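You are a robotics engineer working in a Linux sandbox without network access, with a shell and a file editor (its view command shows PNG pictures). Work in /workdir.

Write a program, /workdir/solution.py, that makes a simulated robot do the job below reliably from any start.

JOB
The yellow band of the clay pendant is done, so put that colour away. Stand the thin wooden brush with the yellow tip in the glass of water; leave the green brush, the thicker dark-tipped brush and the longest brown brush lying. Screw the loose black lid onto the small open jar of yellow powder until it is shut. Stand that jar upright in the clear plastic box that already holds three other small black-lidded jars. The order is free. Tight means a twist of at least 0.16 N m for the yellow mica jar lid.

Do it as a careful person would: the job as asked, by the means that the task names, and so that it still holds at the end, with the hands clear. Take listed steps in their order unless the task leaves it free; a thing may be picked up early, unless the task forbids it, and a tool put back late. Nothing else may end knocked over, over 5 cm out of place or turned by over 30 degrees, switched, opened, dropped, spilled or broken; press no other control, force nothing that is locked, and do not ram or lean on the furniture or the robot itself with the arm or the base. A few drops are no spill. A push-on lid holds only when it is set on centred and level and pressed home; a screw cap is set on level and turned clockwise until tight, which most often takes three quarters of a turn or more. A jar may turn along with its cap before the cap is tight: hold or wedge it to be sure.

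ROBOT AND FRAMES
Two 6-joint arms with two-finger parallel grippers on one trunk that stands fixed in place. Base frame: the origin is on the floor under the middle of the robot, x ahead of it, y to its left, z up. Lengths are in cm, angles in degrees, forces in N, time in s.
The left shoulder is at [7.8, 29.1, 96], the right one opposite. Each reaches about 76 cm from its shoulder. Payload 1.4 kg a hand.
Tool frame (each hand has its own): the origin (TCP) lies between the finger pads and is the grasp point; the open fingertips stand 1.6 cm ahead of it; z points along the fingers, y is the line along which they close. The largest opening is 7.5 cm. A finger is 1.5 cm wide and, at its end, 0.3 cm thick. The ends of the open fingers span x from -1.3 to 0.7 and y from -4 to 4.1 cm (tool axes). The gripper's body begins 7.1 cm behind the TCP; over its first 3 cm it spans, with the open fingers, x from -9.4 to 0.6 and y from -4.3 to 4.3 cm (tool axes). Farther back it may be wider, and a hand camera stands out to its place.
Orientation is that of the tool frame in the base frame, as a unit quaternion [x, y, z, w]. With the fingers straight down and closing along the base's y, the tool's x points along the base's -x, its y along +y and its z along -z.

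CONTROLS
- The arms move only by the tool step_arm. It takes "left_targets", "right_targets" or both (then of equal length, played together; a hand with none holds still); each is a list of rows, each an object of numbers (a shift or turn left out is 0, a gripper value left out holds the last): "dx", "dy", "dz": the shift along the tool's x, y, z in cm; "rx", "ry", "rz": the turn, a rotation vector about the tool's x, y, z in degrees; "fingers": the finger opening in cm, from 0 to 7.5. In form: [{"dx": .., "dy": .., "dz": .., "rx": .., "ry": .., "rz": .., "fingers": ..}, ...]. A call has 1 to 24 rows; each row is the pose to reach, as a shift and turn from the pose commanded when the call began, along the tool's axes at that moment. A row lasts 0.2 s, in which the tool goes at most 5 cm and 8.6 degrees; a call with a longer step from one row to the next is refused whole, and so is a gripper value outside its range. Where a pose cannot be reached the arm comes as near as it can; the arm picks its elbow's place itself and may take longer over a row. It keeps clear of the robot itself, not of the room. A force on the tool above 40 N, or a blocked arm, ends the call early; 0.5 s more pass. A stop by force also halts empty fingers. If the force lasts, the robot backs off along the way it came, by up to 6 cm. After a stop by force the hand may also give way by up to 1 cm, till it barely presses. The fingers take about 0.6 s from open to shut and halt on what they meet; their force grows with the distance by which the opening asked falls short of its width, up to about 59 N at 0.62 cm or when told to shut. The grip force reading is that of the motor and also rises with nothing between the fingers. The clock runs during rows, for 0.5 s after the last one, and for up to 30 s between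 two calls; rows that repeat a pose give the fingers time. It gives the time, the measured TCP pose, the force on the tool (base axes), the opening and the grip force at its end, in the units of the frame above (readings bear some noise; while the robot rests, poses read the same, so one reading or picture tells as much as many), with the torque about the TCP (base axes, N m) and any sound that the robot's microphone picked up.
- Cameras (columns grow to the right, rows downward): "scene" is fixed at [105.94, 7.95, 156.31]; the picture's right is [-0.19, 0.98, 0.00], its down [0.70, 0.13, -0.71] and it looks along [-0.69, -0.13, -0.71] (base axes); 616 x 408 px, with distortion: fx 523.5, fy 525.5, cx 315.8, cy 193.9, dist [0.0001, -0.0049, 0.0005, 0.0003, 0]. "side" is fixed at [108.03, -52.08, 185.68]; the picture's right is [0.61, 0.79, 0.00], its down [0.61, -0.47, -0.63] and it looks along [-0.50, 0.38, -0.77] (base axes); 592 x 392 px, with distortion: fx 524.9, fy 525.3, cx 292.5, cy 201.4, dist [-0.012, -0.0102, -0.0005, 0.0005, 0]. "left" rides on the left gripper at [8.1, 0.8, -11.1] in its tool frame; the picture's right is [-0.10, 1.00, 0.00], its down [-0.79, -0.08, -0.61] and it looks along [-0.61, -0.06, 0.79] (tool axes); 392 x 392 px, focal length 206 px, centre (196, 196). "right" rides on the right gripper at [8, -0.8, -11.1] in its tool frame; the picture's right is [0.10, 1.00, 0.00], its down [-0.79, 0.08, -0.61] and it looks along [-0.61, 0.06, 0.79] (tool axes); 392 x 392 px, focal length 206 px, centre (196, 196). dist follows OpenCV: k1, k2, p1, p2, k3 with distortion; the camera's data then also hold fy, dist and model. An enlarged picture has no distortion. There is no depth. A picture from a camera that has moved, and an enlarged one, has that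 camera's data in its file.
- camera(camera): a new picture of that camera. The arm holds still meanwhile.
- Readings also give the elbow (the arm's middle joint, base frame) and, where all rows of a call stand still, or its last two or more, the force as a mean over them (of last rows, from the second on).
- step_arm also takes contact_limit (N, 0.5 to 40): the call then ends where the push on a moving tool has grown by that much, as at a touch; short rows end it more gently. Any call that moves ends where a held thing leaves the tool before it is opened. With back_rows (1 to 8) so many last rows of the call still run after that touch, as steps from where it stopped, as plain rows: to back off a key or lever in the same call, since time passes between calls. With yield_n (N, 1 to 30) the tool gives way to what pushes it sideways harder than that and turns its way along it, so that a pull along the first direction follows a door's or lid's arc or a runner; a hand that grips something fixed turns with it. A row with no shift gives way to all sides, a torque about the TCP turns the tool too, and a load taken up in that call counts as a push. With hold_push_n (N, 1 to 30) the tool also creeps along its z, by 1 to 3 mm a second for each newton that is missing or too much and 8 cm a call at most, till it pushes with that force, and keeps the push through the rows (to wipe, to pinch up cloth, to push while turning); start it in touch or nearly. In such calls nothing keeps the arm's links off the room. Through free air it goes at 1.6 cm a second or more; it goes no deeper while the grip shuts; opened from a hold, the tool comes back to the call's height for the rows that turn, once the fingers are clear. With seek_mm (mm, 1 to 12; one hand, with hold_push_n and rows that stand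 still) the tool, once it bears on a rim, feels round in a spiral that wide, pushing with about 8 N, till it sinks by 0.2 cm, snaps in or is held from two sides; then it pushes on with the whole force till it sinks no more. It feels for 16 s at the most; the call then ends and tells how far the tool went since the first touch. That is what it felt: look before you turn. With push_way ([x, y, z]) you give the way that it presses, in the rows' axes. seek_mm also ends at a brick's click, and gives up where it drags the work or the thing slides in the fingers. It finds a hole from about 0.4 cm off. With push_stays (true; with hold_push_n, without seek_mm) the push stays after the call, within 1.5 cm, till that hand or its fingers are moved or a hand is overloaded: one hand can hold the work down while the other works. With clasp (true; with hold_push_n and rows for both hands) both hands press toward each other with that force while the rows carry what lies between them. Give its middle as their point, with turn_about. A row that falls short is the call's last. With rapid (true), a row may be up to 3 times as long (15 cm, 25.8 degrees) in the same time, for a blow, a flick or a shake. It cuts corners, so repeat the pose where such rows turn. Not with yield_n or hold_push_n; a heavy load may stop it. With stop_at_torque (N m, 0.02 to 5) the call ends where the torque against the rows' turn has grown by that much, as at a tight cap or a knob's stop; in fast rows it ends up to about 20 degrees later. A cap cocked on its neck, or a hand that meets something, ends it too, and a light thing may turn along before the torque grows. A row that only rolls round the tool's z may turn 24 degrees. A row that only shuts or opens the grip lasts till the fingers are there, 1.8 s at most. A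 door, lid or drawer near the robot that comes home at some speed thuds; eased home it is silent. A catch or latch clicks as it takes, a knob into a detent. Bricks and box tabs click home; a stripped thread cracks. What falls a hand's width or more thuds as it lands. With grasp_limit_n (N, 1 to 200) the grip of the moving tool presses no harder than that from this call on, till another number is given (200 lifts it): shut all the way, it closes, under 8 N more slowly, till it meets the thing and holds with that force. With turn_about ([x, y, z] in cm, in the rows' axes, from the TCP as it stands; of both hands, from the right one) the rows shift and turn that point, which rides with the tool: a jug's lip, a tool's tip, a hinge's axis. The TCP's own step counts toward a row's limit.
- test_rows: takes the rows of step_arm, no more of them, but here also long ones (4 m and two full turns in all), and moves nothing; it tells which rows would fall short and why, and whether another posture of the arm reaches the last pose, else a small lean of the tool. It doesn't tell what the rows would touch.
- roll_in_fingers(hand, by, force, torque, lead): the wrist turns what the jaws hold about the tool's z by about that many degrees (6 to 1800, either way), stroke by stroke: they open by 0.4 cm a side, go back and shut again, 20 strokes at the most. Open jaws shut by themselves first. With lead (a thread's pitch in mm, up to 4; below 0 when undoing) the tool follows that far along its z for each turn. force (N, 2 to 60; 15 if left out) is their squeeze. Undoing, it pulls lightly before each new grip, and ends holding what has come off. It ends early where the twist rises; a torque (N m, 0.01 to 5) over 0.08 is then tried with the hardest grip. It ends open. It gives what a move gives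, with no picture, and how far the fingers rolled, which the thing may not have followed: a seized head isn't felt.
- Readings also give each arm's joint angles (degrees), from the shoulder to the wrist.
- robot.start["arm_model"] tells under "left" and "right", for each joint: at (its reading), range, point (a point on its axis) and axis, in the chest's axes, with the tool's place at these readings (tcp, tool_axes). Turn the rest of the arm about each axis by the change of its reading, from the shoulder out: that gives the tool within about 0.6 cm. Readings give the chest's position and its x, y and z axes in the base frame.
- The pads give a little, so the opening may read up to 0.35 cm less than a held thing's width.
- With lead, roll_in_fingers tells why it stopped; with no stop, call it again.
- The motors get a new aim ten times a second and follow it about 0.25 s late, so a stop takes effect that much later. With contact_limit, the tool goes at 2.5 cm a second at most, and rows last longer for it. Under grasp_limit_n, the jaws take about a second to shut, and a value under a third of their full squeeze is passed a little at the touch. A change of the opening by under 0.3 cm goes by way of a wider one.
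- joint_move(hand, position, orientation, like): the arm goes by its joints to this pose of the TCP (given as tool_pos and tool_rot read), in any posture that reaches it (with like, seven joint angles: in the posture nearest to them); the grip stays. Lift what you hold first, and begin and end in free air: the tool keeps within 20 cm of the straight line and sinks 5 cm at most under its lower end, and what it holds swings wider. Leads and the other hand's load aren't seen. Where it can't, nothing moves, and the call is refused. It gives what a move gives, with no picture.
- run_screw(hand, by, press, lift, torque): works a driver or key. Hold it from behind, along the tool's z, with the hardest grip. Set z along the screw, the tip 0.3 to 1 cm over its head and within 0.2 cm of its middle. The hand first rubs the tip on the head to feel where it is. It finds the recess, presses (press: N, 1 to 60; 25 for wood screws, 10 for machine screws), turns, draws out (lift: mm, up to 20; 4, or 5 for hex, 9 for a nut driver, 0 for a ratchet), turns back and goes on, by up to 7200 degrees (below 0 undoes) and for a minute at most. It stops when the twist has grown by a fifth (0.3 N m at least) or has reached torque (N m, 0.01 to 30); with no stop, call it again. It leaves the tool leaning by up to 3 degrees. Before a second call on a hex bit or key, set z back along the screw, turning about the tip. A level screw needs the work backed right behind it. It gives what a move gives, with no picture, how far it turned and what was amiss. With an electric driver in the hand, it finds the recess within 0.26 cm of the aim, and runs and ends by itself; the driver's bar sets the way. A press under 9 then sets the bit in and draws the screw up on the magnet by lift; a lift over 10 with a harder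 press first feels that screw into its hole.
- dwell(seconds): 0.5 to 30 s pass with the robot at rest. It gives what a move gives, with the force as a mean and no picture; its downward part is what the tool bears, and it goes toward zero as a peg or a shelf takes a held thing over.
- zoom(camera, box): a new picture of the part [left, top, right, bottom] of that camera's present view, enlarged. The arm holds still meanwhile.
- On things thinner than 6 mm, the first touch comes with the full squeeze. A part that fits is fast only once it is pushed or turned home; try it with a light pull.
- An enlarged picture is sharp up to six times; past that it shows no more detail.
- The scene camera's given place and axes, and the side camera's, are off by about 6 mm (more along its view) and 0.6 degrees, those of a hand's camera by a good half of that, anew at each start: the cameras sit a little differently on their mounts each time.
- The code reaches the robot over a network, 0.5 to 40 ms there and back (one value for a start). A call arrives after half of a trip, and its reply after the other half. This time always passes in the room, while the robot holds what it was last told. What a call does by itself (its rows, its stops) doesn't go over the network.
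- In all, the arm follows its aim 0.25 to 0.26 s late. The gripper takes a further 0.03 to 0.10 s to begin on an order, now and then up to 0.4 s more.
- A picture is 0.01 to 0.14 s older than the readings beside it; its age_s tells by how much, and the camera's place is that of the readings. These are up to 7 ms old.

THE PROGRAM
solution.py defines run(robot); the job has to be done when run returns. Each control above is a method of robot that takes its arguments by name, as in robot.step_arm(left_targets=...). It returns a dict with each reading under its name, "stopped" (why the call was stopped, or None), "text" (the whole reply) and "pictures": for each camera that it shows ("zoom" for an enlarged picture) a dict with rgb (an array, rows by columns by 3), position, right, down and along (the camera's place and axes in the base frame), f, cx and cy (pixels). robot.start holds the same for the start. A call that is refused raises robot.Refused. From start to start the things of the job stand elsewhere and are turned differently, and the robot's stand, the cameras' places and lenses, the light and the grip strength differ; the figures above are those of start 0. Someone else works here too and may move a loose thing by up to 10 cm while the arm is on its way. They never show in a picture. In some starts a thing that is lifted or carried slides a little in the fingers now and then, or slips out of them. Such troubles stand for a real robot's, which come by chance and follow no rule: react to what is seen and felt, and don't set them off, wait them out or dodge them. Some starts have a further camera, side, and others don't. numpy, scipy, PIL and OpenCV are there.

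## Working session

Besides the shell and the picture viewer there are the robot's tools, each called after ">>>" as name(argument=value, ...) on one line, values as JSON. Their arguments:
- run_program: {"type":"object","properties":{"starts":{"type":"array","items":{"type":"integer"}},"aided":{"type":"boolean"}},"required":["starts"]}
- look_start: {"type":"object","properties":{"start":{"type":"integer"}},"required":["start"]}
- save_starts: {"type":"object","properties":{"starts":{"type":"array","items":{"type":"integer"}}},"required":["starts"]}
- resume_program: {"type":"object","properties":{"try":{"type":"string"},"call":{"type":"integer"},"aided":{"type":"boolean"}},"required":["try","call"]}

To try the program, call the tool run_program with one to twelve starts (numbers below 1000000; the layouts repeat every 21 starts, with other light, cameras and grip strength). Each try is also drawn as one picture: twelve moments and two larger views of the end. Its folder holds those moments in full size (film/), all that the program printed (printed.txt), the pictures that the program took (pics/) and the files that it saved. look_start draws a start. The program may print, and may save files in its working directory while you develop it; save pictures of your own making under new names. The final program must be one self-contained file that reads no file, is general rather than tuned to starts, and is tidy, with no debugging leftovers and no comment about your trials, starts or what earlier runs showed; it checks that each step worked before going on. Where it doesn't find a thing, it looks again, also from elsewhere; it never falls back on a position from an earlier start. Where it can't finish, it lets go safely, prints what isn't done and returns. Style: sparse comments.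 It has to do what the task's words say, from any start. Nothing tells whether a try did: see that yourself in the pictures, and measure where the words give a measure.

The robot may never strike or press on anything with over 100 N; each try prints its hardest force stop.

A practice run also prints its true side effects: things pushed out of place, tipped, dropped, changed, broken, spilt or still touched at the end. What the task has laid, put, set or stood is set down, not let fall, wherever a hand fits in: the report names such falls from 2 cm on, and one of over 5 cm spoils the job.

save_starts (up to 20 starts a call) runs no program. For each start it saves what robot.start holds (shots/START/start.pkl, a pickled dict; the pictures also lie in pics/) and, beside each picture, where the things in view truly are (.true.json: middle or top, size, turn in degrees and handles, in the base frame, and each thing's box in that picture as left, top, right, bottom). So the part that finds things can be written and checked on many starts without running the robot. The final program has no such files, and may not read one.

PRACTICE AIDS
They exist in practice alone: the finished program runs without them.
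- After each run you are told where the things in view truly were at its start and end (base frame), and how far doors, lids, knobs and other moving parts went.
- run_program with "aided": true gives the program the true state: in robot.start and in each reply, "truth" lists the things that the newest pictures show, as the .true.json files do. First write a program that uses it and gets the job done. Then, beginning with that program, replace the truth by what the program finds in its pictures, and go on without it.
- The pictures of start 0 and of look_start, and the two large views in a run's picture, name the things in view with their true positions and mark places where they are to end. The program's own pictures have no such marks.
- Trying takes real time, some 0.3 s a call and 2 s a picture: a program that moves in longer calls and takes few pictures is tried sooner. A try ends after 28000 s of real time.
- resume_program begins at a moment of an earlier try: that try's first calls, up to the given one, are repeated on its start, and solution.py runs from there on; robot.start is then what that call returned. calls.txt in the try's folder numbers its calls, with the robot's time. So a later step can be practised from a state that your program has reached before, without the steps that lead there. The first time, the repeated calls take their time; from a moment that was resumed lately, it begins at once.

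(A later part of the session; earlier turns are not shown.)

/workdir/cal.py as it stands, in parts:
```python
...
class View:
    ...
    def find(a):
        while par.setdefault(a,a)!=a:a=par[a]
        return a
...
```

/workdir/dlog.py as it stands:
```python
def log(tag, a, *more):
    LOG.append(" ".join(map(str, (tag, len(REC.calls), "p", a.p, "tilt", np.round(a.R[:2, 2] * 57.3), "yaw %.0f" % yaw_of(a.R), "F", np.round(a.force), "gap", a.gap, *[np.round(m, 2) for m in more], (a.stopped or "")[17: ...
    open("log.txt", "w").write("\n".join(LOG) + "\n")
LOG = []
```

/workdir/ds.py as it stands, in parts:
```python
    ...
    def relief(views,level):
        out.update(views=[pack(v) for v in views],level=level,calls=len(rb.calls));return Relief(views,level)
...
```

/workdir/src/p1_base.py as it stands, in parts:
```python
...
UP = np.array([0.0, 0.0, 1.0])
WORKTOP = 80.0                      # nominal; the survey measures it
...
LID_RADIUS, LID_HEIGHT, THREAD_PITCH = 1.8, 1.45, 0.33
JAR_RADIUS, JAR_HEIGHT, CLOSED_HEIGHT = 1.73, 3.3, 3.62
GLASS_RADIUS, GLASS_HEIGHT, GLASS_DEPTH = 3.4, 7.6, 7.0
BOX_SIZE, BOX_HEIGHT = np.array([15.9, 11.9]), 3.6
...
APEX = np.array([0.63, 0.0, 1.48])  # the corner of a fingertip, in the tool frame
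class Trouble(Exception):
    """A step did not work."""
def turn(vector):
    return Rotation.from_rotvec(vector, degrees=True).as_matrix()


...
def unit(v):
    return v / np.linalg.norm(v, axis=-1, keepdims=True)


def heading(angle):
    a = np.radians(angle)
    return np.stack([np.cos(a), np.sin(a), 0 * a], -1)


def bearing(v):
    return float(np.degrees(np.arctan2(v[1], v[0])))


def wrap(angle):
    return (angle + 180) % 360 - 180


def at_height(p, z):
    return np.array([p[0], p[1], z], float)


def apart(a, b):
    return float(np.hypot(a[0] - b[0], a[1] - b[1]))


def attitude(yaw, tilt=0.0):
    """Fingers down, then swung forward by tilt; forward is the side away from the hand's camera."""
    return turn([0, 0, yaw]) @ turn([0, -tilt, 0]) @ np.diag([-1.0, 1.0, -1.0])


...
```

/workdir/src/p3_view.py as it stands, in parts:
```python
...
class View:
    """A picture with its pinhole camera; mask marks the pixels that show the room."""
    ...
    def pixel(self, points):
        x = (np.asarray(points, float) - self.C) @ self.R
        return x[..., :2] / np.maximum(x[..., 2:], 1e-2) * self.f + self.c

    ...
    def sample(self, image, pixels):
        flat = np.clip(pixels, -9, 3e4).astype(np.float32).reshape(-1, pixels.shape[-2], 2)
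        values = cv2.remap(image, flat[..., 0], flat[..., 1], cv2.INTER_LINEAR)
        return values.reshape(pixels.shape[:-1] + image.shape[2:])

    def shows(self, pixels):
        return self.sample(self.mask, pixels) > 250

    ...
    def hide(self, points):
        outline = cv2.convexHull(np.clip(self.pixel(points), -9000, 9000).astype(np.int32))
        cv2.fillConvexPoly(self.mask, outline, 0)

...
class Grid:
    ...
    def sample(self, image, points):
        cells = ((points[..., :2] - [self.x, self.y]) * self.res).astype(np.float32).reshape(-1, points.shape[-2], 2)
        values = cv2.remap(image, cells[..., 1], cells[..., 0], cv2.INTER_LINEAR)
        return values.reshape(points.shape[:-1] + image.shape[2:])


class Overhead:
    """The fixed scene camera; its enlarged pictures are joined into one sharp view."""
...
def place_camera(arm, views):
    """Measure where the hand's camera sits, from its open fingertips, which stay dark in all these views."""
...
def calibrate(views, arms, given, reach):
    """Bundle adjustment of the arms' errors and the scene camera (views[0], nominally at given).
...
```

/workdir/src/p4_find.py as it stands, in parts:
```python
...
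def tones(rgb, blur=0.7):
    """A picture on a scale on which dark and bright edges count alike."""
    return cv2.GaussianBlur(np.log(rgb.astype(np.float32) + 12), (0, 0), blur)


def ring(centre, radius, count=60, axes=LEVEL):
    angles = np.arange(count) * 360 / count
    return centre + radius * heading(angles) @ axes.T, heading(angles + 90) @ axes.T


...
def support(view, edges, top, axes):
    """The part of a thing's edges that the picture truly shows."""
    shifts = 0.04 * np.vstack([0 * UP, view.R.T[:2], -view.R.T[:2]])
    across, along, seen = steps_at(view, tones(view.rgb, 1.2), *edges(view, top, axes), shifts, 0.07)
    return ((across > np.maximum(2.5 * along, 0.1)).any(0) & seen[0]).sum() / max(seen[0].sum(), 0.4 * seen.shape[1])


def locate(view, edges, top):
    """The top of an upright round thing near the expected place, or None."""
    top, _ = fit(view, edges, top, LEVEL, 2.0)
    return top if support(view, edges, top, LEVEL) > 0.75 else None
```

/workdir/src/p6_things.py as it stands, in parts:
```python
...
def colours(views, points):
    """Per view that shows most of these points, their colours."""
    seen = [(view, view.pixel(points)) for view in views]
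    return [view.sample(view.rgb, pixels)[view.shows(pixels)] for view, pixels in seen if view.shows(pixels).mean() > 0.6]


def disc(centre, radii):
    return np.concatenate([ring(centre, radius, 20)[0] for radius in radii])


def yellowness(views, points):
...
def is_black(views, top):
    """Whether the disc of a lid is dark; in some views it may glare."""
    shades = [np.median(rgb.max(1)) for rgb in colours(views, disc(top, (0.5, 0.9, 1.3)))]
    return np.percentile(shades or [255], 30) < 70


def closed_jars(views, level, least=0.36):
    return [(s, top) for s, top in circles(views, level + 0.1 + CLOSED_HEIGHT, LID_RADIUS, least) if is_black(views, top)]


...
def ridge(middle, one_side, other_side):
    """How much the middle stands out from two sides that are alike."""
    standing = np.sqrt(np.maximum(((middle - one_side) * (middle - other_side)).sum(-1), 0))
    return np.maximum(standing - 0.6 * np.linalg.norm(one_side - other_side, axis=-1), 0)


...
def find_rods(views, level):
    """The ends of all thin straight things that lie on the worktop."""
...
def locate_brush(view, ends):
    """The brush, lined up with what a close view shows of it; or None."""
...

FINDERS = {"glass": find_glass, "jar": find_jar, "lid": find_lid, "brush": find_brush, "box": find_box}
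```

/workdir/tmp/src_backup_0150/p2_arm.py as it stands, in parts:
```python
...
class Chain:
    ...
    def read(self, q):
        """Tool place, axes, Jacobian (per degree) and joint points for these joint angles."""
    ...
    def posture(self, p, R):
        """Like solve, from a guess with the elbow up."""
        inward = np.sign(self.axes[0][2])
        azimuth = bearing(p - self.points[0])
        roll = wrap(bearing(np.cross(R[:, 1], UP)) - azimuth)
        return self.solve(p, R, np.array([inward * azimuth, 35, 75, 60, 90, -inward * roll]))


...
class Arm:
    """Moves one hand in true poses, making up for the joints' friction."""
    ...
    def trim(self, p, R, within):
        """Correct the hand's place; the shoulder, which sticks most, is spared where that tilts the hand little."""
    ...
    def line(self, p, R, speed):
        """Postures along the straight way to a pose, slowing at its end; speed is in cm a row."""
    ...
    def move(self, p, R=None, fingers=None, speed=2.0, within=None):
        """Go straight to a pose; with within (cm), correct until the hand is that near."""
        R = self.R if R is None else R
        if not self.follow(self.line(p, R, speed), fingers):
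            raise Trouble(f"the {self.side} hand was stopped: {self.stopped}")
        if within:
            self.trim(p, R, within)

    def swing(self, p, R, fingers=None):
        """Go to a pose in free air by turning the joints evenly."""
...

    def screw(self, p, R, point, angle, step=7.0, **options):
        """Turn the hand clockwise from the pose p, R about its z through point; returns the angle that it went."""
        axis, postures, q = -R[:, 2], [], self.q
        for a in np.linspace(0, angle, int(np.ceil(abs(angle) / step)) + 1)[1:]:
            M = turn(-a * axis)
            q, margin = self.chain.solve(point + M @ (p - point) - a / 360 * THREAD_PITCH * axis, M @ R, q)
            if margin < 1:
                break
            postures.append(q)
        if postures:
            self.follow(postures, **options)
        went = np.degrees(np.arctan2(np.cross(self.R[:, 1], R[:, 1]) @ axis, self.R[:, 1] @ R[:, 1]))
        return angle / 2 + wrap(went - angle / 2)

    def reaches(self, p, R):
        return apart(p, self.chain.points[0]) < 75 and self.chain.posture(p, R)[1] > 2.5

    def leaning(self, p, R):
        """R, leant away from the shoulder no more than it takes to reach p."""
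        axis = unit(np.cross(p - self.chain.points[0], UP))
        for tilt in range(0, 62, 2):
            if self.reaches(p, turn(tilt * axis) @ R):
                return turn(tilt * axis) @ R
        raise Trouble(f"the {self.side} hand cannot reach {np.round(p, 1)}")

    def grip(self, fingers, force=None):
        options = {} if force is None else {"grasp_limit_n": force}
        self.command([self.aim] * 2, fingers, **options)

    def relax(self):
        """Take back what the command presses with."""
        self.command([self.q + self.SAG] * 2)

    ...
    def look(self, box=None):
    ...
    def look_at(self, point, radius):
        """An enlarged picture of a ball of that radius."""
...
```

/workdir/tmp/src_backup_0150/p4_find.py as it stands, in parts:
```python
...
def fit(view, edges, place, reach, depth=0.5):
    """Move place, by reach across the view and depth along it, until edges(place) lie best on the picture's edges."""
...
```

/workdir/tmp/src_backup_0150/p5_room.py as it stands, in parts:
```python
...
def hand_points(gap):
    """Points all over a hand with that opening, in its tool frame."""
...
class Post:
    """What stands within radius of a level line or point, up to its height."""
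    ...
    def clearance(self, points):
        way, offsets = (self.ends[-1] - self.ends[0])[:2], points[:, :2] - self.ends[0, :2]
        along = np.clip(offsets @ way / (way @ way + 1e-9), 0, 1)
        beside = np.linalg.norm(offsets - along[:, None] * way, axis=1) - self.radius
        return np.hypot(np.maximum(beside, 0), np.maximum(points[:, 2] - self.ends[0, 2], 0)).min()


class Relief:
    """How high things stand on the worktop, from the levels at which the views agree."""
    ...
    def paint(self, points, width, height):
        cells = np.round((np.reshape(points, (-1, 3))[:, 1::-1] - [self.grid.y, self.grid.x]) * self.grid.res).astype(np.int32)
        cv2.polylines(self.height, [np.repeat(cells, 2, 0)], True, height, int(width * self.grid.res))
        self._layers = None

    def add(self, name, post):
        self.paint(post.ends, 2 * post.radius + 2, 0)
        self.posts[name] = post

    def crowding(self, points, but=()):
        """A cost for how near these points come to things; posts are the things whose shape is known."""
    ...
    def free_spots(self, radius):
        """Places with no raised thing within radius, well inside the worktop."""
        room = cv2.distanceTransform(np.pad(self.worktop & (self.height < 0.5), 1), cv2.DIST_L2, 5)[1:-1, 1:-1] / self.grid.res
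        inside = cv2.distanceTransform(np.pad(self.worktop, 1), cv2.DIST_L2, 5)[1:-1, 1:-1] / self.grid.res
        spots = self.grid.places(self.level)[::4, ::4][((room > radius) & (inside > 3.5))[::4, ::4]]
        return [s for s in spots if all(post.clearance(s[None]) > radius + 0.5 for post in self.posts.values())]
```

```bash
cd /workdir && python3 - <<'EOF'
s=open('src/p6_things.py').read()
s=s.replace('''    shades = [np.median(rgb.max(1)) for rgb in colours(views, disc(top, (0.5, 0.9, 1.3)))]
    return np.percentile(shades or [255], 30) < 70
''','''    points = disc(top, (0.5, 0.9, 1.3))
    shades = [np.median(rgb.max(1)) for rgb in colours(views, points)]
    return np.percentile(shades or [255], 30) < 70 and yellowness(views, points) < 0.25
''')
s=s.replace('''

FINDERS =''','''

def best_rod(views, lines):
    """Of lines in space, the index of the one that the views show best as a rod, and its score."""
    points, scores = np.linspace(lines[:, 0], lines[:, 1], 30, axis=1), []
    for view in views:
        across, image = unit(np.cross(points - view.C, (lines[:, 1] - lines[:, 0])[:, None])), tones(view.rgb)
        standing = ridge(*(view.sample(image, view.pixel(points + k * across)) for k in (0, -0.65, 0.65)))
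        scores.append((np.minimum(standing, 0.5) * view.shows(view.pixel(points))).mean(1))
    score = np.mean(scores, 0)
    return int(score.argmax()), float(score.max())


FINDERS =''')
open('src/p6_things.py','w').write(s)

s=open('src/p2_arm.py').read()
s=s.replace('''    def screw(self''','''    def glide(self, p, R):
        """Go straight if the joints allow it, else by turning them evenly."""
        try:
            self.line(p, R, 2.0)
        except Trouble:
            return self.swing(p, R)
        self.move(p, R)

    def screw(self''')
s=s.replace('''        return apart(p, self.chain.points[0]) < 75 and self.chain.posture(p, R)[1] > 2.5
''','''        """Whether a pose is in reach with the elbow bent; a stretched arm misjudges forces."""
        if apart(p, self.chain.points[0]) > 75:
            return False
        q, margin = self.chain.posture(p, R)
        return margin > 2.5 and q[2] > 33
''')
s=s.replace("for tilt in range(0, 62, 2):","for tilt in range(0, 72, 2):")
open('src/p2_arm.py','w').write(s)
EOF
cat > src/p7_job.py <<'EOF'
# ---------------------------------------------------------------- the job

# viewpoints of the hands: x, y, z, yaw, tilt
TOURS = {"left": [(29, 16, 100, 0, 0), (40, 24, 95, 10, 0), (50, 14, 93, -20, 18), (41, 6, 93.5, -35, 8), (39, 14, 93, -85, 0), (42, 16, 93, 45, 0)],
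         "right": [(31, -12, 100, 0, 0), (42, -22, 96, 0, 5), (54, -16, 95, 10, 25), (52, -2, 94, 35, 32), (42, -4, 95, 40, 15)]}
PARK = {"left": np.array([26.0, 30, 100]), "right": np.array([26.0, -30, 100])}
YAWS = range(-180, 180, 10)
CRUISE = 14.0
OPENING = 4.6
LID_GRIP, BODY_GRIP = -0.45, 0.9    # how far the grasp point lies under a thing's top
BRUSH_RISE = 59


def yaw_of(R):
    return bearing(np.cross(R[:, 1], UP))


def centre_of(place):
    return np.reshape(place, (-1, 3)).mean(0)


def moved(a, b):
    """How far the corners of one place lie from those of another."""
    return max(min(apart(p, q) for q in np.reshape(b, (-1, 3))) for p in np.reshape(a, (-1, 3)))


class Hold:
    """A thing in a hand: its reference point and axes in the tool frame, and where it was taken from."""

    def __init__(self, name, arm, place):
        self.name, self.arm, self.home = name, arm, place
        self.point, self.axes = arm.R.T @ (place - arm.p), arm.R.T
        self.pose, self.gap = (arm.p, arm.R), arm.gap

    @property
    def place(self):
        return self.arm.p + self.arm.R @ self.point

    @property
    def lost(self):
        return self.arm.gap < 0.5 * self.gap

    def check(self):
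        if self.lost:
            raise Trouble(f"the {self.name} slipped out of the fingers")

    def upright(self, yaw):
        """The hand's attitude that holds the thing as it lay, at that yaw."""
        return turn([0, 0, yaw - yaw_of(self.axes.T)]) @ self.axes.T

    def measure_lid(self, view):
        """Update how a black lid sits in the fingers, from this hand's view."""
        self.check()
        R = self.arm.R
        pitches = [turn([0, pitch, 0]) @ self.axes for pitch in (0, -6, 6, -12, 12, -20, 20, -30, 30)]
        fits = [fit(view, lid_edges, self.place, R @ axes, 1.0) for axes in pitches]
        best = int(np.argmax([score + 0.02 * (k == 0) for k, (_, score) in enumerate(fits)]))
        log("in hand", self.arm, best, fits[best][1], fits[0][1], support(view, lid_edges, fits[best][0], R @ pitches[best]), R.T @ (fits[best][0] - self.place))
        if support(view, lid_edges, fits[best][0], R @ pitches[best]) > 0.7:
            self.point, self.axes = R.T @ (fits[best][0] - self.arm.p), pitches[best]

    def hide_in(self, view):
        if self.name != "brush":
            axes = self.arm.R @ self.axes
            depths = 0, LID_HEIGHT if self.name == "lid" else CLOSED_HEIGHT
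            view.hide(np.concatenate([ring(self.place - depth * axes[:, 2], LID_RADIUS + 0.1, axes=axes)[0] for depth in depths]))


class Job:
    def __init__(self, robot):
        self.robot = robot
        self.left, self.right = self.arms = Arm(robot, "left"), Arm(robot, "right")
        self.overhead = Overhead(robot)
        self.level, self.cruise, self.relief = WORKTOP, CRUISE, None
        self.known, self.last_seen, self.other_jars = dict.fromkeys(FINDERS), {}, None
        self.hold, self.capped, self.tight = None, False, False

    # ------------------------------------------------------------ looking

    def tour(self, arm, shift):
        views, tips = [], []
        for x, y, z, yaw, tilt in TOURS[arm.side]:
            p = np.array([x, y, z + self.cruise - CRUISE]) + shift
            arm.swing(p, arm.leaning(p, attitude(yaw, tilt)))
            views.append(arm.look())
            if self.hold and self.hold.arm is arm:
                self.hold.hide_in(views[-1])
            if self.relief is None:
                tips.append(arm.look([98, 100, 294, 296]))
        if tips:
            place_camera(arm, tips)
        self.park(arm)
        return views

    def survey(self, shift):
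        """Look at the whole worktop from many sides, calibrate the arms by it and find everything."""
        for arm in self.arms:
            self.park(arm)
        views = [self.overhead.look()] + self.tour(self.left, shift) + self.tour(self.right, shift)
        for reach in (9, 3.5):
            spots, _ = calibrate(views, self.arms, View(self.robot.start["pictures"]["scene"]), reach)
        self.overhead.C, self.overhead.R = views[0].C, views[0].R
        self.level = float(np.percentile(spots[:, 2], 30))
        self.relief = Relief(views, self.level)
        found = {name: find(views, self.level) for name, find in FINDERS.items()}
        if self.other_jars is None:
            self.other_jars = [top for _, top in closed_jars(views, self.level, 0.25)]
        if found["jar"] is not None:
            self.capped = self.tight = False
        elif self.capped:
            tops = [top for _, top in closed_jars(views, self.level) if all(apart(top, other) > 1.5 for other in self.other_jars)]
            found.update(lid=None, jar=min(tops, key=lambda top: apart(top, self.last_seen["jar"]), default=None))
        for name, place in found.items():
            self.note(name, None if self.hold and self.hold.name == name else place)
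        for k, ends in enumerate(find_rods(views, self.level)):
            if found["brush"] is None or Post(found["brush"], 0).clearance(ends.mean(0)[None]) > 0.6:
                self.relief.add(k, Post(ends + 0.35 * UP, 0.35))
        log("survey", self.left, self.level, *[centre_of(p) if p is not None else -1 for p in found.values()])

    def note(self, name, place):
        """Keep where a thing is, or with None that this isn't known."""
        self.known[name] = place
        self.relief.posts.pop(name, None)
        if place is not None:
            self.last_seen[name] = place
            if name == "box":
                self.relief.paint(place, 0.8, BOX_HEIGHT)
            elif name == "brush":
                self.relief.add(name, Post(place + 0.35 * UP, 0.35))
            else:
                self.relief.add(name, Post(place, GLASS_RADIUS if name == "glass" else LID_RADIUS))

    def need(self, name):
        """Where a thing is; if that isn't known, it is looked for, also from other viewpoints."""
        for shift in ((0, 0, 0), (-4, 4, 2), (2, -4, 4)):
            if self.known[name] is None:
                self.survey(np.array(shift))
        if self.known[name] is None:
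            raise Trouble(f"the {name} was not found")
        return self.known[name]

    def watch(self, arm, point, radius):
        """Views of a place from the scene camera and from the other hand, which stays where it is parked."""
        other = self.right if arm is self.left else self.left
        p = PARK[other.side]
        yaw, slope = bearing(point - p), np.degrees(np.arctan2(apart(point, p) + 8, p[2] + 11 - point[2]))
        other.swing(p, other.leaning(p, attitude(np.clip(yaw, -80, 80), np.clip(slope - 25, 0, 45))))
        return [self.overhead.look_at(point, radius, 18, point[2] + radius - WORKTOP), other.look_at(point, radius)]

    def approach(self, name, go, measure):
        """Bring a hand to a thing and measure it from there; follows it if it has been moved meanwhile."""
        last = None
        for _ in range(5):
            place = self.need(name)
            arm = go(place)
            seen = measure(arm, place)
            log("approach " + name, arm, -1 if seen is None else moved(seen, place))
            if seen is None and last is not None and moved(place, last) < 0.8:
                seen = place
            self.note(name, seen)
            if seen is not None and moved(seen, place) < 1:
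                return arm, seen
            print(f"The {name} is not seen where it was; looking again.")
            last = place
        raise Trouble(f"the {name} could not be seen from close by")

    def confirm(self, name, place, views):
        """The place, if the views show the thing there."""
        seen = FINDERS[name](views, self.level)
        log("confirm " + name, self.left, -1 if seen is None else moved(seen, place))
        return place if seen is not None and moved(seen, place) < 1 else None

    # ------------------------------------------------------------ moving

    def choose(self, options, gap, but=(), most=70):
        """Of options (cost, arm, poses, ...), the one in reach whose poses crowd other things least; or None."""
        points = hand_points(gap)
        costs = [o[0] + max(self.relief.crowding(points @ R.T + p, but) for p, R in o[2]) for o in options]
        for k in np.argsort(costs):
            if costs[k] < most and all(options[k][1].reaches(*pose) for pose in options[k][2]):
                return options[k]
        return None

    def rise(self, arm, height=0.0):
        up = at_height(arm.p, self.level + max(height, self.cruise))
        if arm.p[2] < up[2] - 1.5:
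            arm.glide(up, arm.leaning(up, arm.R))

    def park(self, arm):
        if apart(arm.p, PARK[arm.side]) > 5:
            self.rise(arm)
            p = PARK[arm.side] + max(self.cruise - 20, 0) * UP
            arm.swing(p, arm.leaning(p, attitude(0)))

    def travel(self, arm, p, R, fingers=None):
        self.park(self.right if arm is self.left else self.left)
        if apart(arm.p, p) > 2.5 or abs(wrap(yaw_of(arm.R) - yaw_of(R))) > 100 or fingers is not None:
            self.rise(arm)
            over = at_height(p, max(p[2], self.level + self.cruise))
            arm.swing(over, arm.leaning(over, R), fingers)
        if self.hold:
            self.hold.check()
        arm.glide(p, R)
        arm.trim(p, R, 0.25)

    # ------------------------------------------------------------ round things

    def edges(self, name):
        return jar_edges if name == "jar" and not self.capped else lid_edges

    def grasp(self, name, top, arms, tilts, depth):
        """The best grip on a lid or jar: (cost, arm, poses); or None."""
        options = []
        for arm, yaw, tilt in itertools.product(arms, YAWS, tilts):
            if abs(wrap(yaw - bearing(top - arm.chain.points[0]))) < 110:
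                R = attitude(yaw, tilt)
                p = top - 0.2 * R[:, 0] - depth * UP
                options.append((0.2 * tilt, arm, [(p, R), (p + 3 * UP, R)]))
        return self.choose(options, OPENING, but=[name])

    def take(self, name, arms, tilts, depth):
        plan = {}

        def go(top):
            grasp = self.grasp(name, top, arms, tilts, depth)
            if grasp is None:
                raise Trouble(f"there is no way to grip the {name}")
            _, arm, ((p, R), hover) = grasp
            plan.update(offset=p - top, R=R)
            self.travel(arm, *hover, fingers=OPENING)
            return arm

        arm, top = self.approach(name, go, lambda arm, top: locate(arm.look_at(top - UP, 4.5), self.edges(name), top))
        arm.move(top + plan["offset"], plan["R"], within=0.15)
        arm.grip(0, 200)
        self.note(name, None)
        if not 2.9 < arm.gap < 3.9:
            arm.grip(OPENING)
            raise Trouble(f"the fingers missed the {name}")
        self.hold = Hold(name, arm, top)
        arm.move(arm.p + 3 * UP, plan["R"])
        self.hold.check()

    def release(self, gap):
        arm, self.hold = self.hold.arm, None
        arm.relax()
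        arm.grip(gap)

    def set_down(self, top, yaw):
        """Lower the held thing until it stands with its top there, let go and see where it stands."""
        hold, arm = self.hold, self.hold.arm
        if self.edges(hold.name) is lid_edges:
            hold.measure_lid(arm.look_at(hold.place - UP, 4))
        R = arm.leaning(top - hold.upright(yaw) @ hold.point, hold.upright(yaw))
        p = top - R @ hold.point
        arm.move(p + 0.6 * UP, R, within=0.2)
        hold.check()
        arm.move(p - 0.35 * UP, R, speed=0.3)
        log("set down", arm, hold.place - top)
        self.release(OPENING)
        arm.glide(at_height(arm.p, p[2] + 3), arm.leaning(at_height(arm.p, p[2] + 3), R))
        self.last_seen[hold.name] = top
        self.note(hold.name, locate(arm.look_at(top - UP, 4.5), self.edges(hold.name), top))
        log("stands", arm, -1 if self.known[hold.name] is None else self.known[hold.name] - top)

    def put(self, suits=lambda top: True):
        """Stand the held thing on a free spot near where it was taken, if possible on one that suits."""
        hold, arm = self.hold, self.hold.arm
        height = LID_HEIGHT if hold.name == "lid" else CLOSED_HEIGHT if self.capped else JAR_HEIGHT
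        spots = [hold.home, *ring(hold.home, 0.7, 8)[0], *self.relief.free_spots(2.2)]
        tops = [at_height(spot, self.level + 0.1 + height) for spot in spots]
        base = ring(-height * UP, LID_RADIUS, 16)[0]
        tops.sort(key=lambda top: self.relief.crowding(top + base) + apart(top, hold.home))
        for test in (suits, lambda top: True):
            for top in tops[:80]:
                attitudes = [hold.upright(yaw) for yaw in YAWS if abs(wrap(yaw - bearing(top - arm.chain.points[0]))) < 110]
                choice = self.choose([(0, arm, [(top - R @ hold.point + rise * UP, R) for rise in (0, 3)]) for R in attitudes], OPENING, most=25)
                if choice and test(top):
                    self.travel(arm, *choice[2][1])
                    return self.set_down(top, yaw_of(choice[2][0][1]))
        raise Trouble(f"there is no room to set the {hold.name} down")

    def bring_near(self, name, suits, depth):
        """Move a thing to a place that suits, unless it has one."""
        if not suits(self.need(name)):
            self.take(name, self.arms, range(0, 50, 8), depth)
            self.put(suits)

    # ------------------------------------------------------------ closing the jar

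    def twist(self, top):
        """The left hand's best quarter turn over the jar: (cost, arm, poses); or None."""
        p = top + 1.1 * UP
        options = [(abs(wrap(yaw - 45 - bearing(top - self.left.chain.points[0]))) / -45, self.left,
                    [(p, attitude(yaw - a)) for a in (0, 45, 90)] + [(top + 4.6 * UP + 1.5 * heading(yaw), attitude(yaw))]) for yaw in YAWS]
        return self.choose(options, 3.6, but=["jar", "lid"])

    def cap_jar(self):
        """Bring the lid over the jar's mouth and start it on the thread."""
        arm, plan = self.left, {}
        if self.hold is None:
            self.bring_near("jar", self.twist, BODY_GRIP)
            self.bring_near("lid", lambda top: self.grasp("lid", top, [arm], [0], LID_GRIP), LID_GRIP)
            self.take("lid", [arm], [0], LID_GRIP)
        hold = self.hold

        def go(top):
            twist = self.twist(top)
            if twist is None:
                raise Trouble("the hand cannot turn the lid where the jar stands")
            p, plan["R"] = twist[2][-1]
            self.travel(arm, p, plan["R"])
            return arm

        def measure(arm, top):
            view = arm.look_at((top + hold.place) / 2 - 0.5 * UP, 5)
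            hold.measure_lid(view)
            if np.linalg.norm(hold.axes[:2, 2]) > 0.15:
                raise Trouble("the lid has turned in the fingers")
            hold.hide_in(view)
            return locate(view, jar_edges, top)

        _, top = self.approach("jar", go, measure)
        self.seat_lid(top, plan["R"])
        self.capped, hold.name, hold.home = True, "jar", top
        self.note("jar", None)
        arm.glide(arm.p + 2.5 * UP, arm.leaning(arm.p + 2.5 * UP, attitude(yaw_of(arm.R))))

    def seat_lid(self, top, R):
        """Press the lid lightly on the jar's mouth and twist it, so that it slips over the neck."""
        arm, hold = self.left, self.hold
        on_rim = top + LID_HEIGHT * UP
        arm.move(on_rim + 0.35 * UP - R @ hold.point, R, within=0.1)
        hold.check()
        pressed = on_rim - 0.75 * UP
        arm.move(pressed - R @ hold.point, R, speed=0.15)
        for _ in range(3):
            log("twist", arm, on_rim[2] - hold.place[2], apart(hold.place, top), hold.point)
            if on_rim[2] - hold.place[2] > 0.45:
                pressed = on_rim - 1.3 * UP
            arm.screw(pressed - R @ hold.point, R, pressed, 30, step=5.0)
            R = turn([0, 0, -30]) @ R
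        if on_rim[2] - hold.place[2] > 0.45:
            arm.move(on_rim - 1.4 * UP - R @ hold.point, R, speed=0.15)
        log("seated", arm, on_rim[2] - hold.place[2], apart(hold.place, top))

    def meeting(self):
        """Attitudes and a place in the air at which the left hand turns the lid and the right holds the jar's foot."""
        options = []
        for x, y, rise, way in itertools.product((35, 38, 41, 44), (10, 15, 20), (19, 21, 23), (80, 90, 100)):
            p, lean = np.array([x, y, self.level + rise]), turn(35 * np.cross(UP, heading(way)))
            turning = [(p, lean @ attitude(way - 35 - a)) for a in (0, 45, 90)]
            R = attitude(way, 90)
            holding = [(p - 3.9 * lean[:, 2] - back * R[:, 2], R) for back in (0, 3, 6, 9)]
            options.append((0.3 * rise - 0.1 * x + abs(way - 90) / 10, self.right, holding, turning))
        while options:
            choice = self.choose(options, 6.5)
            if choice is None:
                break
            if all(self.left.reaches(*pose) for pose in choice[3]):
                return *choice[3][0], choice[2][0][1]
            options = [o for o in options if o is not choice]
        raise Trouble("the hands have no room to meet")

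    def hold_foot(self, foot, R):
        """Shut the right hand on the jar under the left; returns where it holds, or None if no jar hangs there."""
        right, axis = self.right, -self.left.R[:, 2]
        for _ in range(3):
            right.move(foot, R, within=0.15, speed=1)
            right.grip(0, 200)
            log("foot", right)
            if 3.15 < right.gap < 3.65:
                return foot
            foot = foot + (0.35 if right.gap < 3.4 else -0.35) * axis
            right.grip(5.5)
        return None

    def tighten(self):
        """Turn the lid, which carries the jar, against the right hand until it stops twice in a row."""
        left, right, hold = self.left, self.right, self.hold
        p, R, holding = self.meeting()
        self.travel(left, p, R)
        hold.measure_lid(left.look_at(hold.place + R[:, 2], 4.5))
        if np.linalg.norm(hold.axes[:2, 2]) > 0.15:
            raise Trouble("the lid has turned in the fingers")
        foot = hold.place + 3.55 * R[:, 2]
        back = foot - 9 * holding[:, 2]
        try:
            right.swing(back + 4 * UP, holding, fingers=6.5)
            right.move(back, holding)
            right.move(foot - 4.5 * holding[:, 2], holding)
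            right.look_at(hold.place + 2 * R[:, 2], 4)
            stopped = False
            for _ in range(9):
                foot = self.hold_foot(foot, holding)
                hold.check()
                if foot is None:
                    self.capped, hold.name, self.known["jar"] = False, "lid", self.last_seen["jar"]
                    return
                went = left.screw(left.p, R, hold.place, 90, step=3.0, stop_at_torque=0.3)
                log("turn", left, went)
                hold.check()
                if stopped and left.stopped and went < 25:
                    self.tight = True
                    return
                stopped = bool(left.stopped)
                right.grip(5.5)
                left.screw(left.p, left.R, hold.place, -went)
                left.move(p, R, within=0.2)
            raise Trouble("the lid does not get tight")
        finally:
            right.grip(6)
            right.glide(back, holding)
            right.glide(back + 4 * UP, holding)
            self.park(right)

    def close_jar(self):
        self.need("jar")
        if self.capped and not self.tight:
            self.bring_near("jar", lambda top: self.grasp("jar", top, [self.left], [0], LID_GRIP), BODY_GRIP)
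            self.take("jar", [self.left], [0], LID_GRIP)
        for _ in range(5):
            if self.tight:
                return
            if not self.capped:
                self.cap_jar()
            self.tighten()
        raise Trouble("the lid does not go onto the jar")

    # ------------------------------------------------------------ the box

    def berth(self, corners, arms, attitudes):
        """The best place for the jar in the box, for attitudes (tilt, axes): (cost, arm, poses, top, tilt)."""
        origin, a, b = corners[0], corners[1] - corners[0], corners[3] - corners[0]
        steps = [np.arange(2.9, np.linalg.norm(side) - 2.8, 0.67) for side in (a, b)]
        tops = [at_height(origin + i * unit(a) + j * unit(b), self.level + 0.15 + CLOSED_HEIGHT) for i, j in itertools.product(*steps)]
        around = np.concatenate([ring(-2.5 * UP, r, 16)[0] for r in (1.0, 1.9, 2.7)])
        tops = sorted((self.relief.crowding(top + around), k, top) for k, top in enumerate(tops))[:12]
        options = [(0.3 * (cost + tilt), arm, [(top + (rise - BODY_GRIP) * UP, R) for rise in (0, 4)], top, tilt)
                   for (cost, _, top), arm, (tilt, R) in itertools.product(tops, arms, attitudes)
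                   if abs(wrap(yaw_of(R) - bearing(top - arm.chain.points[0]))) < 50]
        choice = self.choose(options, OPENING, but=["jar"])
        if choice is None:
            raise Trouble("there is no room for the jar in the box")
        return choice

    def is_boxed(self):
        corners, top = self.need("box"), self.need("jar")
        return self.tight and cv2.pointPolygonTest(np.float32(corners[:, :2]), tuple(top[:2]), True) > 1.0

    def box_jar(self):
        if not self.tight:
            self.close_jar()
        elif self.is_boxed():
            return
        attitudes = [(tilt, attitude(yaw, tilt)) for yaw in YAWS for tilt in (0, 15, 30, 35, 40, 45, 50)]
        _, arm, _, _, tilt = self.berth(self.need("box"), self.arms, attitudes)
        log("berth", arm, tilt)

        def suits(top):
            return self.grasp("jar", top, [arm], range(tilt + 2, 56, 4), BODY_GRIP)

        if self.hold:
            self.put(suits)
        self.bring_near("jar", suits, BODY_GRIP)
        self.take("jar", [arm], range(tilt + 2, 56, 4), BODY_GRIP)
        hold, plan = self.hold, {}

        def go(corners):
            _, _, (_, hover), top, _ = self.berth(corners, [arm], [(0, hold.upright(yaw)) for yaw in range(-180, 180, 5)])
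            plan.update(top=top, yaw=yaw_of(hover[1]))
            self.travel(arm, *hover)
            return arm

        def measure(arm, corners):
            views = self.watch(arm, centre_of(corners), 13) + [arm.look()]
            hold.hide_in(views[-1])
            return self.confirm("box", corners, views)

        self.approach("box", go, measure)
        self.set_down(**plan)
        if not self.is_boxed():
            raise Trouble("the jar does not stand in the box")

    # ------------------------------------------------------------ the brush

    def take_brush(self):
        plan = {}

        def pose(ends, length, tilt):
            way = unit(ends[1] - ends[0])
            R = attitude(bearing(way), tilt)
            return at_height(ends[0] + length * way, self.level + 0.05) - R @ APEX, R

        def go(ends):
            options = []
            for arm, length, tilt in itertools.product(self.arms, (10.5, 11.5, 12.5, 13.5), (10, 20)):
                p, R = pose(ends, length, tilt)
                options.append((0.1 * tilt + abs(length - 11.5) + apart(p, arm.chain.points[0]) / 10, arm, [(p, R), (p + 3 * UP, R)], length, tilt))
            grasp = self.choose(options, 1.9, but=["brush"])
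            if grasp is None:
                raise Trouble("there is no way to grip the brush")
            plan.update(length=grasp[3], tilt=grasp[4])
            self.travel(grasp[1], *grasp[2][1], fingers=1.9)
            return grasp[1]

        def measure(arm, ends):
            seen = self.confirm("brush", ends, self.watch(arm, centre_of(ends), 13) + [arm.look()])
            return locate_brush(arm.look(), ends)

        arm, ends = self.approach("brush", go, measure)
        p, R = pose(ends, **plan)
        arm.move(p + 0.9 * UP, R, within=0.15)
        arm.move(p - 0.1 * UP, R, speed=0.3)
        log("brush down", arm)
        arm.grip(0, 30)
        log("brush grip", arm)
        self.note("brush", None)
        if not 0.15 < arm.gap < 0.9:
            arm.grip(1.9)
            raise Trouble("the fingers missed the brush")
        self.hold = Hold("brush", arm, ends[0])
        self.hold.axes = self.hold.axes @ turn([0, 0, bearing(ends[1] - ends[0])])
        arm.move(arm.p + 3 * UP, R, speed=1)
        self.hold.check()

    def stand_brush(self):
        self.need("glass")
        self.take_brush()
        hold, arm, plan = self.hold, self.hold.arm, {}

        def stance(rim, yaw):
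            R = turn([0, 0, yaw]) @ turn([0, -BRUSH_RISE, 0]) @ hold.axes.T
            return rim - (GLASS_DEPTH - 0.2) * UP - 1.9 * heading(yaw) - R @ hold.point, R

        def go(rim):
            options = []
            for yaw in YAWS:
                p, R = stance(rim, yaw)
                options.append((abs(wrap(yaw - bearing(rim - arm.chain.points[0]))) / 30, arm,
                                [(p, R), (p - 5 * R[:, 2], R), (p + (GLASS_DEPTH + 2) * UP, R)], yaw))
            choice = self.choose(options, 3, but=["glass"])
            if choice is None:
                raise Trouble("the hand has no room at the glass")
            plan["yaw"] = choice[3]
            self.rise(arm, 19)
            self.travel(arm, *choice[2][2])
            return arm

        def measure(arm, rim):
            return self.confirm("glass", rim, self.watch(arm, rim + 6 * UP, 14))

        _, rim = self.approach("glass", go, measure)
        p, R = stance(rim, plan["yaw"])
        arm.move(p + 1.0 * UP, R, within=0.2)
        hold.check()
        arm.move(p, R, speed=0.3)
        log("in glass", arm)
        self.cruise = 24
        self.release(3)
        arm.move(arm.p - 5 * R[:, 2] + UP, R, speed=1)
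        arm.look()
        self.park(arm)
        self.watch(self.right, rim + 3 * UP, 12)
        self.watch(self.left, rim + 3 * UP, 12)

    def let_go(self):
        """Put back whatever a hand still holds."""
        hold = self.hold
        if hold is None:
            return
        if hold.lost:
            self.release(5)
        elif hold.name == "brush":
            p, R = hold.pose
            self.rise(hold.arm, 19)
            self.travel(hold.arm, p + 3 * UP, R)
            hold.arm.move(p, R, speed=0.5)
            self.release(1.9)
        else:
            self.put()


def attempt(robot, step, aim):
    try:
        step()
        return True
    except (Trouble, robot.Refused) as trouble:
        print(f"While trying to {aim}: {trouble}.")
        return False


def run(robot):
    job = Job(robot)
    for step, aim in ((job.box_jar, "close the jar and stand it in the box"), (job.stand_brush, "stand the brush in the glass")):
        for _ in range(4):
            if attempt(robot, step, aim):
                break
            attempt(robot, job.let_go, "let go")
        else:
            print(f"Not done: {aim}.")
    for arm in job.arms:
        attempt(robot, lambda: job.park(arm), "clear the hands")
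EOF
python3 build.py dev dlog.py
```

```text
1679 lines
```

>>> run_program(starts=[10], aided=true)

```text
start 10: the program ran to its end; ended at 885 s after 704 calls; force stops 0; side effects: none; picture: runs/029_start10/film.png
truly, at the start (base frame, cm): round paint brush middle [31.2, 11.5, 80.4], turned 92.0 degrees; water cup top [34.5, -1.9, 80.7], turned -90.0 degrees; yellow mica jar middle [41.1, 10.5, 81.8], turned 161.0 degrees; clear pigment box top [58.9, -20.6, 80.1], turned -116.0 degrees; short paint brush middle [34.2, 9.5, 80.4], turned -79.0 degrees; brush water glass middle [34.5, -1.8, 83.9], turned -90.0 degrees; thin paint brush middle [37.4, 11.7, 80.4], turned -69.0 degrees; yellow mica jar lid middle [38.0, 4.0, 80.8], turned -90.0 degrees; paper scrap middle [38.7, 21.5, 80.3], its own corners [[32.3, 24.0, 80.7], [38.1, 14.7, 81.3], [45.2, 18.9, 80.8], [39.3, 28.4, 80.4]], 100% lying open; long paint brush middle [39.9, -5.8, 80.5], turned -7.0 degrees; oval clay pendant middle [40.0, 22.3, 80.3], turned -60.0 degrees; silicone mat middle [43.5, 12.3, 80.1], turned -90.0 degrees; glitter pot lid middle [42.9, -2.1, 80.9], turned -70.0 degrees; order form middle [32.1, -28.2, 80.0], its own corners [[25.6, -14.0, 80.1], [24.6, -41.9, 80.0], [38.6, -42.4, 80.0], [39.6, -14.5, 80.0]], 100% lying open; needle tool middle [46.8, 13.8, 80.5], turned -32.0 degrees; glitter pot middle [42.9, -2.1, 80.6], turned -70.0 degrees
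truly, at the end (base frame, cm): round paint brush middle [36.7, -4.7, 88.7], turned 129.0 degrees; water cup top [34.6, -1.9, 80.6], turned -90.0 degrees; yellow mica jar middle [40.9, 11.6, 81.8], turned 64.0 degrees; clear pigment box top [58.9, -20.6, 80.1], turned -116.0 degrees; order form middle [32.1, -28.2, 80.0], its own corners [[25.6, -14.0, 80.1], [24.6, -41.9, 80.0], [38.6, -42.4, 80.0], [39.6, -14.5, 80.0]], 100% lying open; clay scrap middle [44.0, -29.4, 84.6], turned 168.0 degrees; clear plastic bag middle [43.8, -29.3, 84.5]; clay scrap middle [43.8, -29.6, 83.9], turned -124.0 degrees; clay scrap middle [44.2, -29.3, 83.2], turned -170.0 degrees; clay scrap middle [43.7, -29.6, 82.4], turned -138.0 degrees; paper scrap middle [38.8, 21.5, 80.3], its own corners [[32.3, 24.0, 80.7], [38.2, 14.6, 81.2], [45.2, 18.9, 80.7], [39.3, 28.4, 80.4]], 100% lying open; oval clay pendant middle [40.0, 22.3, 80.3], turned -60.0 degrees; purple mica jar lid middle [45.3, 29.8, 83.0], turned 92.0 degrees; clay scrap middle [44.0, -29.5, 81.5], turned -164.0 degrees; packing slip middle [42.4, -24.8, 80.0], its own corners [[37.7, -13.7, 80.0], [33.9, -33.3, 80.0], [47.1, -35.9, 80.0], [50.9, -16.3, 80.0]], 100% lying open; clay scrap middle [43.9, -29.5, 80.7], turned -150.0 degrees
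While trying to close the jar and stand it in the box: the lid has turned in the fingers.
The jar is not seen where it was; looking again.
While trying to close the jar and stand it in the box: the jar was not found.
While trying to close the jar and stand it in the box: the lid has turned in the fingers.
The jar is not seen where it was; looking again.
The box is not seen where it was; looking again.
While trying to close the jar and stand it in the box: the jar does not stand in the box.
Not done: close the jar and stand it in the box.
The glass is not seen where it was; looking again.
calls 704
```

```bash
cd /workdir && cut -c1-260 runs/029_start10/log.txt
```

```text
survey 54 p [ 25.98  30.33 100.35] tilt [4. 0.] yaw 0 F [ 3. -2.  2.] gap 7.5 80.07 [34.38 -1.88 87.77] [41.12 10.5  83.42] [37.88  4.   81.62] [31.14 11.45 80.52] [ 58.83 -20.5   83.67] 
approach lid 58 p [38.01  3.9  85.16] tilt [ 0. -0.] yaw 30 F [-2. -0. -0.] gap 4.6 0.17 
in hand 75 p [41.05 11.78 87.93] tilt [ 0. -0.] yaw 90 F [ 2. -1. -0.] gap 3.5 0 0.74 0.74 0.95 [ 0.13 -0.04 -0.28] 
approach jar 75 p [41.05 11.78 87.93] tilt [ 0. -0.] yaw 90 F [ 2. -1. -0.] gap 3.5 0.28 
twist 85 p [40.83 10.14 85.07] tilt [ 0. -0.] yaw 90 F [0. 1. 4.] gap 3.5 0.26 0.25 [0.07 0.03 0.27] 
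twist 86 p [40.53 10.12 85.1 ] tilt [-1. -0.] yaw 60 F [-5.  3.  4.] gap 3.5 0.23 0.53 [0.07 0.03 0.27] 
twist 87 p [40.44 10.24 85.12] tilt [-1. -0.] yaw 30 F [-5.  3.  5.] gap 3.5 0.2 0.59 [0.07 0.03 0.27] 
seated 88 p [40.59 10.28 85.12] tilt [-0.  0.] yaw 0 F [-4.  3.  6.] gap 3.5 0.2 0.43 
in hand 94 p [43.87  9.79 99.04] tilt [ -0. -33.] yaw 60 F [ 3. -0. -0.] gap 3.5 7 0.75 0.72 0.97 [ 0.88  0.1  -0.46] 
in hand 98 p [42.36 11.96 86.09] tilt [-14. -25.] yaw 60 F [ 2.  1. -1.] gap 3.5 0 0.73 0.73 1.0 [ 0.03  0.   -0.04] 
set down 108 p [42.56 11.86 84.14] tilt [-14. -26.] yaw 60 F [0. 1. 9.] gap 3.5 [ 0.08 -0.3   1.05] 
stands 112 p [43.75 12.33 84.35] tilt [-15. -23.] yaw 59 F [-6.  1.  0.] gap 4.6 [-0.58 -1.56 -0.7 ] 
approach jar 117 p [41.6  10.   86.48] tilt [-0.  0.] yaw 20 F [-5.  2. -1.] gap 4.6 0.24 
in hand 126 p [44.    9.9  99.17] tilt [  0. -33.] yaw 60 F [-4.  0. -2.] gap 3.31 0 0.55 0.55 0.94 [-1.34 -0.29  0.69] 
foot 134 p [44.83  7.81 95.13] tilt [-0. 57.] yaw 90 F [1. 0. 1.] gap 0.0 
foot 137 p [44.8   7.97 95.31] tilt [-0. 57.] yaw 90 F [ 0. -0. -2.] gap 0.0 
foot 140 p [44.71  8.19 95.4 ] tilt [-0. 57.] yaw 90 F [-0. -1. -2.] gap 0.0 
in hand 148 p [42.07 11.02 86.98] tilt [ 0. -0.] yaw 70 F [ 0. -0.  0.] gap 3.31 0 0.58 0.58 0.98 [ 0.25  0.04 -0.44] 
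approach jar 148 p [42.07 11.02 86.98] tilt [ 0. -0.] yaw 70 F [ 0. -0.  0.] gap 3.31 -1 
survey 191 p [ 26.1   30.05 100.12] tilt [1. 0.] yaw 0 F [3. 0. 1.] gap 3.31 80.08 [34.38 -2.   87.78] -1 [44.25 14.   81.63] [31.19 11.45 80.53] [ 58.83 -20.5   83.68] 
survey 232 p [ 26.28  29.88 100.4 ] tilt [ 0. -0.] yaw -0 F [ 4. -0.  3.] gap 3.31 80.05 [34.38 -1.88 87.75] -1 [44.12 14.12 81.6 ] [31.11 11.45 80.5 ] [ 58.83 -20.5   83.65] 
survey 273 p [26.23 30.29 99.99] tilt [1. 0.] yaw -0 F [2. 0. 2.] gap 3.31 80.13 [34.38 -2.   87.83] -1 [44.25 14.   81.68] [31.25 11.4  80.58] [ 58.83 -20.5   83.73] 
in hand 277 p [41.17 10.2  85.23] tilt [-1.  0.] yaw 20 F [-4.  1.  0.] gap 3.31 0 0.61 0.61 1.0 [-0.01 -0.01 -0.04] 
set down 282 p [41.17 10.22 82.74] tilt [-1.  0.] yaw 20 F [ 2. -0.  6.] gap 3.31 [-0.06  0.03  0.37] 
stands 286 p [41.29 10.24 84.61] tilt [-1.  1.] yaw 20 F [ 4. -1. -2.] gap 4.6 [-0.17 -0.    0.34] 
survey 329 p [ 25.91  30.15 100.25] tilt [1. 0.] yaw -0 F [ 5. -2.  2.] gap 4.6 80.01 [34.38 -2.   87.71] [40.88 10.38 83.36] [44.25 14.   81.56] [31.22 11.51 80.46] [ 58.83 -20.5   83.61] 
approach lid 332 p [44.31 14.03 84.92] tilt [-0. -0.] yaw 30 F [ 0. -0.  1.] gap 4.6 0.82 
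in hand 349 p [41.76  9.09 87.91] tilt [1. 0.] yaw -50 F [-5.  4. -2.] gap 3.19 0 0.52 0.52 0.85 [ 0.77  0.33 -0.83] 
approach jar 349 p [41.76  9.09 87.91] tilt [1. 0.] yaw -50 F [-5.  4. -2.] gap 3.19 0.13 
twist 359 p [41.6   9.6  85.36] tilt [ 1. -0.] yaw -50 F [ 4. -3.  7.] gap 3.17 -0.03 0.1 [ 0.84 -0.1   0.41] 
twist 360 p [40.63  9.45 85.35] tilt [-1.  0.] yaw -80 F [ 6. -4.  4.] gap 3.17 -0.04 0.57 [ 0.84 -0.1   0.41] 
twist 361 p [40.36  9.73 85.35] tilt [-0.  1.] yaw -109 F [ 0. -1.  4.] gap 3.17 -0.04 0.49 [ 0.84 -0.1   0.41] 
seated 362 p [40.44  9.92 85.29] tilt [1. 1.] yaw -140 F [ 1. -2.  5.] gap 3.17 0.01 0.28 
in hand 370 p [43.92  9.91 99.18] tilt [ -1. -33.] yaw 60 F [0. 1. 1.] gap 3.17 7 0.73 0.54 1.0 [ 0.88  0.05 -0.52] 
in hand 375 p [42.65 11.91 85.91] tilt [-15. -25.] yaw 60 F [-3.  0.  0.] gap 3.17 0 0.67 0.67 1.0 [ 0.04  0.03 -0.09] 
set down 385 p [42.83 11.89 84.3 ] tilt [-15. -27.] yaw 61 F [-1.  1. 22.] gap 3.17 [ 0.17 -0.13  1.68] 
stands 389 p [43.4  11.61 84.38] tilt [-14. -24.] yaw 60 F [ 0. -0. 15.] gap 4.58 [-1.44 -0.17 -0.8 ] 
approach jar 394 p [40.84 10.56 86.23] tilt [-0.  1.] yaw 20 F [-4.  0. -0.] gap 4.58 0.32 
in hand 405 p [43.87  9.83 99.06] tilt [ -0. -33.] yaw 60 F [ 2.  0. -0.] gap 3.38 0 0.56 0.56 0.93 [-0.76 -0.2   0.77] 
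foot 414 p [44.42  7.35 94.95] tilt [-0. 57.] yaw 90 F [-1. -1.  2.] gap 0.0 
foot 419 p [44.3   7.72 95.41] tilt [-1. 57.] yaw 91 F [-1. -1. -0.] gap 3.27 
turn 420 p [44.21  9.84 99.03] tilt [  1. -33.] yaw 59 F [ 3. -1.  2.] gap 3.38 1.41 (left hand): the torque grew by the amount 
foot 425 p [44.21  7.46 94.94] tilt [-0. 57.] yaw 90 F [ 2.  1. -1.] gap 0.0 (right hand): the held thing left the tool;
foot 428 p [44.5   8.   95.61] tilt [ 0. 57.] yaw 90 F [ 2.  1. -1.] gap 3.34 
turn 429 p [44.43 10.01 98.86] tilt [  0. -33.] yaw 60 F [3. 0. 1.] gap 3.38 0.32 (left hand): the torque grew by the amount 
berth 433 p [ 25.84 -29.76 100.1 ] tilt [-0. -0.] yaw -0 F [ 3.  0. -0.] gap 5.95 30 
in hand 436 p [41.51 11.25 87.76] tilt [-0.  1.] yaw -30 F [0. 0. 1.] gap 3.38 0 0.58 0.58 0.96 [-0.13 -0.03  0.41] 
set down 441 p [41.41 11.27 85.02] tilt [-0.  1.] yaw -30 F [-1. -0.  1.] gap 3.38 [-0.04 -0.04 -0.27] 
stands 445 p [41.38 11.27 88.22] tilt [-0.  1.] yaw -30 F [ 1. -0. -2.] gap 4.6 [-0.8   0.45 -0.78] 
approach jar 458 p [41.53 11.05 85.17] tilt [30. -1.] yaw -1 F [-3. -5. -2.] gap 4.54 1.86 
approach jar 467 p [43.26 11.69 85.  ] tilt [30.  0.] yaw -0 F [-2. -3. -0.] gap 4.54 0.26 
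confirm box 489 p [ 26.08  30.   100.3 ] tilt [ 22. -32.] yaw -57 F [3. 1. 3.] gap 4.6 2.84 
approach box 489 p [ 62.69 -19.16  86.72] tilt [ 27. -13.] yaw -25 F [-11.  -3.  -2.] gap 3.51 -1 
survey 532 p [ 26.06  29.87 100.32] tilt [1. 0.] yaw 0 F [ 3. -1.  1.] gap 4.6 80.03 [34.38 -2.   87.73] [40.88 11.5  83.38] -1 [31.28 11.35 80.48] [ 58.83 -20.5   83.63] 
confirm box 547 p [ 26.31  30.09 100.25] tilt [ 22. -32.] yaw -57 F [ 1. -0. -1.] gap 4.6 3.47 
approach box 547 p [ 61.85 -19.34  86.79] tilt [ 26. -15.] yaw -30 F [-6. -2. -1.] gap 3.5 -1 
set down 550 p [ 62.07 -19.51  82.13] tilt [ 26. -15.] yaw -30 F [1. 0. 2.] gap 3.5 [-0.13  0.11 -0.87] 
stands 554 p [ 61.83 -19.45  85.29] tilt [ 26. -16.] yaw -30 F [-1. -1. -2.] gap 4.6 -1 
survey 597 p [ 25.82  30.09 100.2 ] tilt [1. 0.] yaw 0 F [ 4. -1.  2.] gap 4.6 80.16 [34.5  -2.   87.86] [40.88 11.5  83.51] -1 [31.28 11.35 80.61] [ 58.83 -20.5   83.76] 
confirm brush 607 p [31.34  7.74 84.66] tilt [  1. -19.] yaw -88 F [-1. -1.  2.] gap 1.88 -1 
approach brush 608 p [31.34  7.74 84.66] tilt [  1. -19.] yaw -88 F [-1. -1.  2.] gap 1.88 0.14 
brush down 610 p [31.16  7.89 81.82] tilt [  1. -19.] yaw -87 F [-1.  1.  4.] gap 1.88 
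brush grip 611 p [31.18  7.8  81.83] tilt [  1. -20.] yaw -87 F [ 0. -1.  4.] gap 0.36 
confirm glass 626 p [ 36.96  -5.35 102.13] tilt [ 36. -44.] yaw -50 F [-2.  1.  0.] gap 0.36 16.72 
approach glass 626 p [ 36.96  -5.35 102.13] tilt [ 36. -44.] yaw -50 F [-2.  1.  0.] gap 0.36 -1 
survey 669 p [ 25.86  30.05 100.11] tilt [1. 0.] yaw 0 F [ 3. -1.  3.] gap 0.36 80.06 [34.5  -2.   87.76] [41.   11.38 83.41] -1 -1 [ 58.83 -20.5   83.66] 
confirm glass 682 p [ 36.79  -5.18 102.07] tilt [ 36. -43.] yaw -50 F [-2.  3. -2.] gap 0.36 16.72 
approach glass 682 p [ 36.79  -5.18 102.07] tilt [ 36. -43.] yaw -50 F [-2.  3. -2.] gap 0.36 -1 
in glass 684 p [36.98 -5.2  93.03] tilt [ 36. -43.] yaw -50 F [ 0. -0.  2.] gap 0.36 
```

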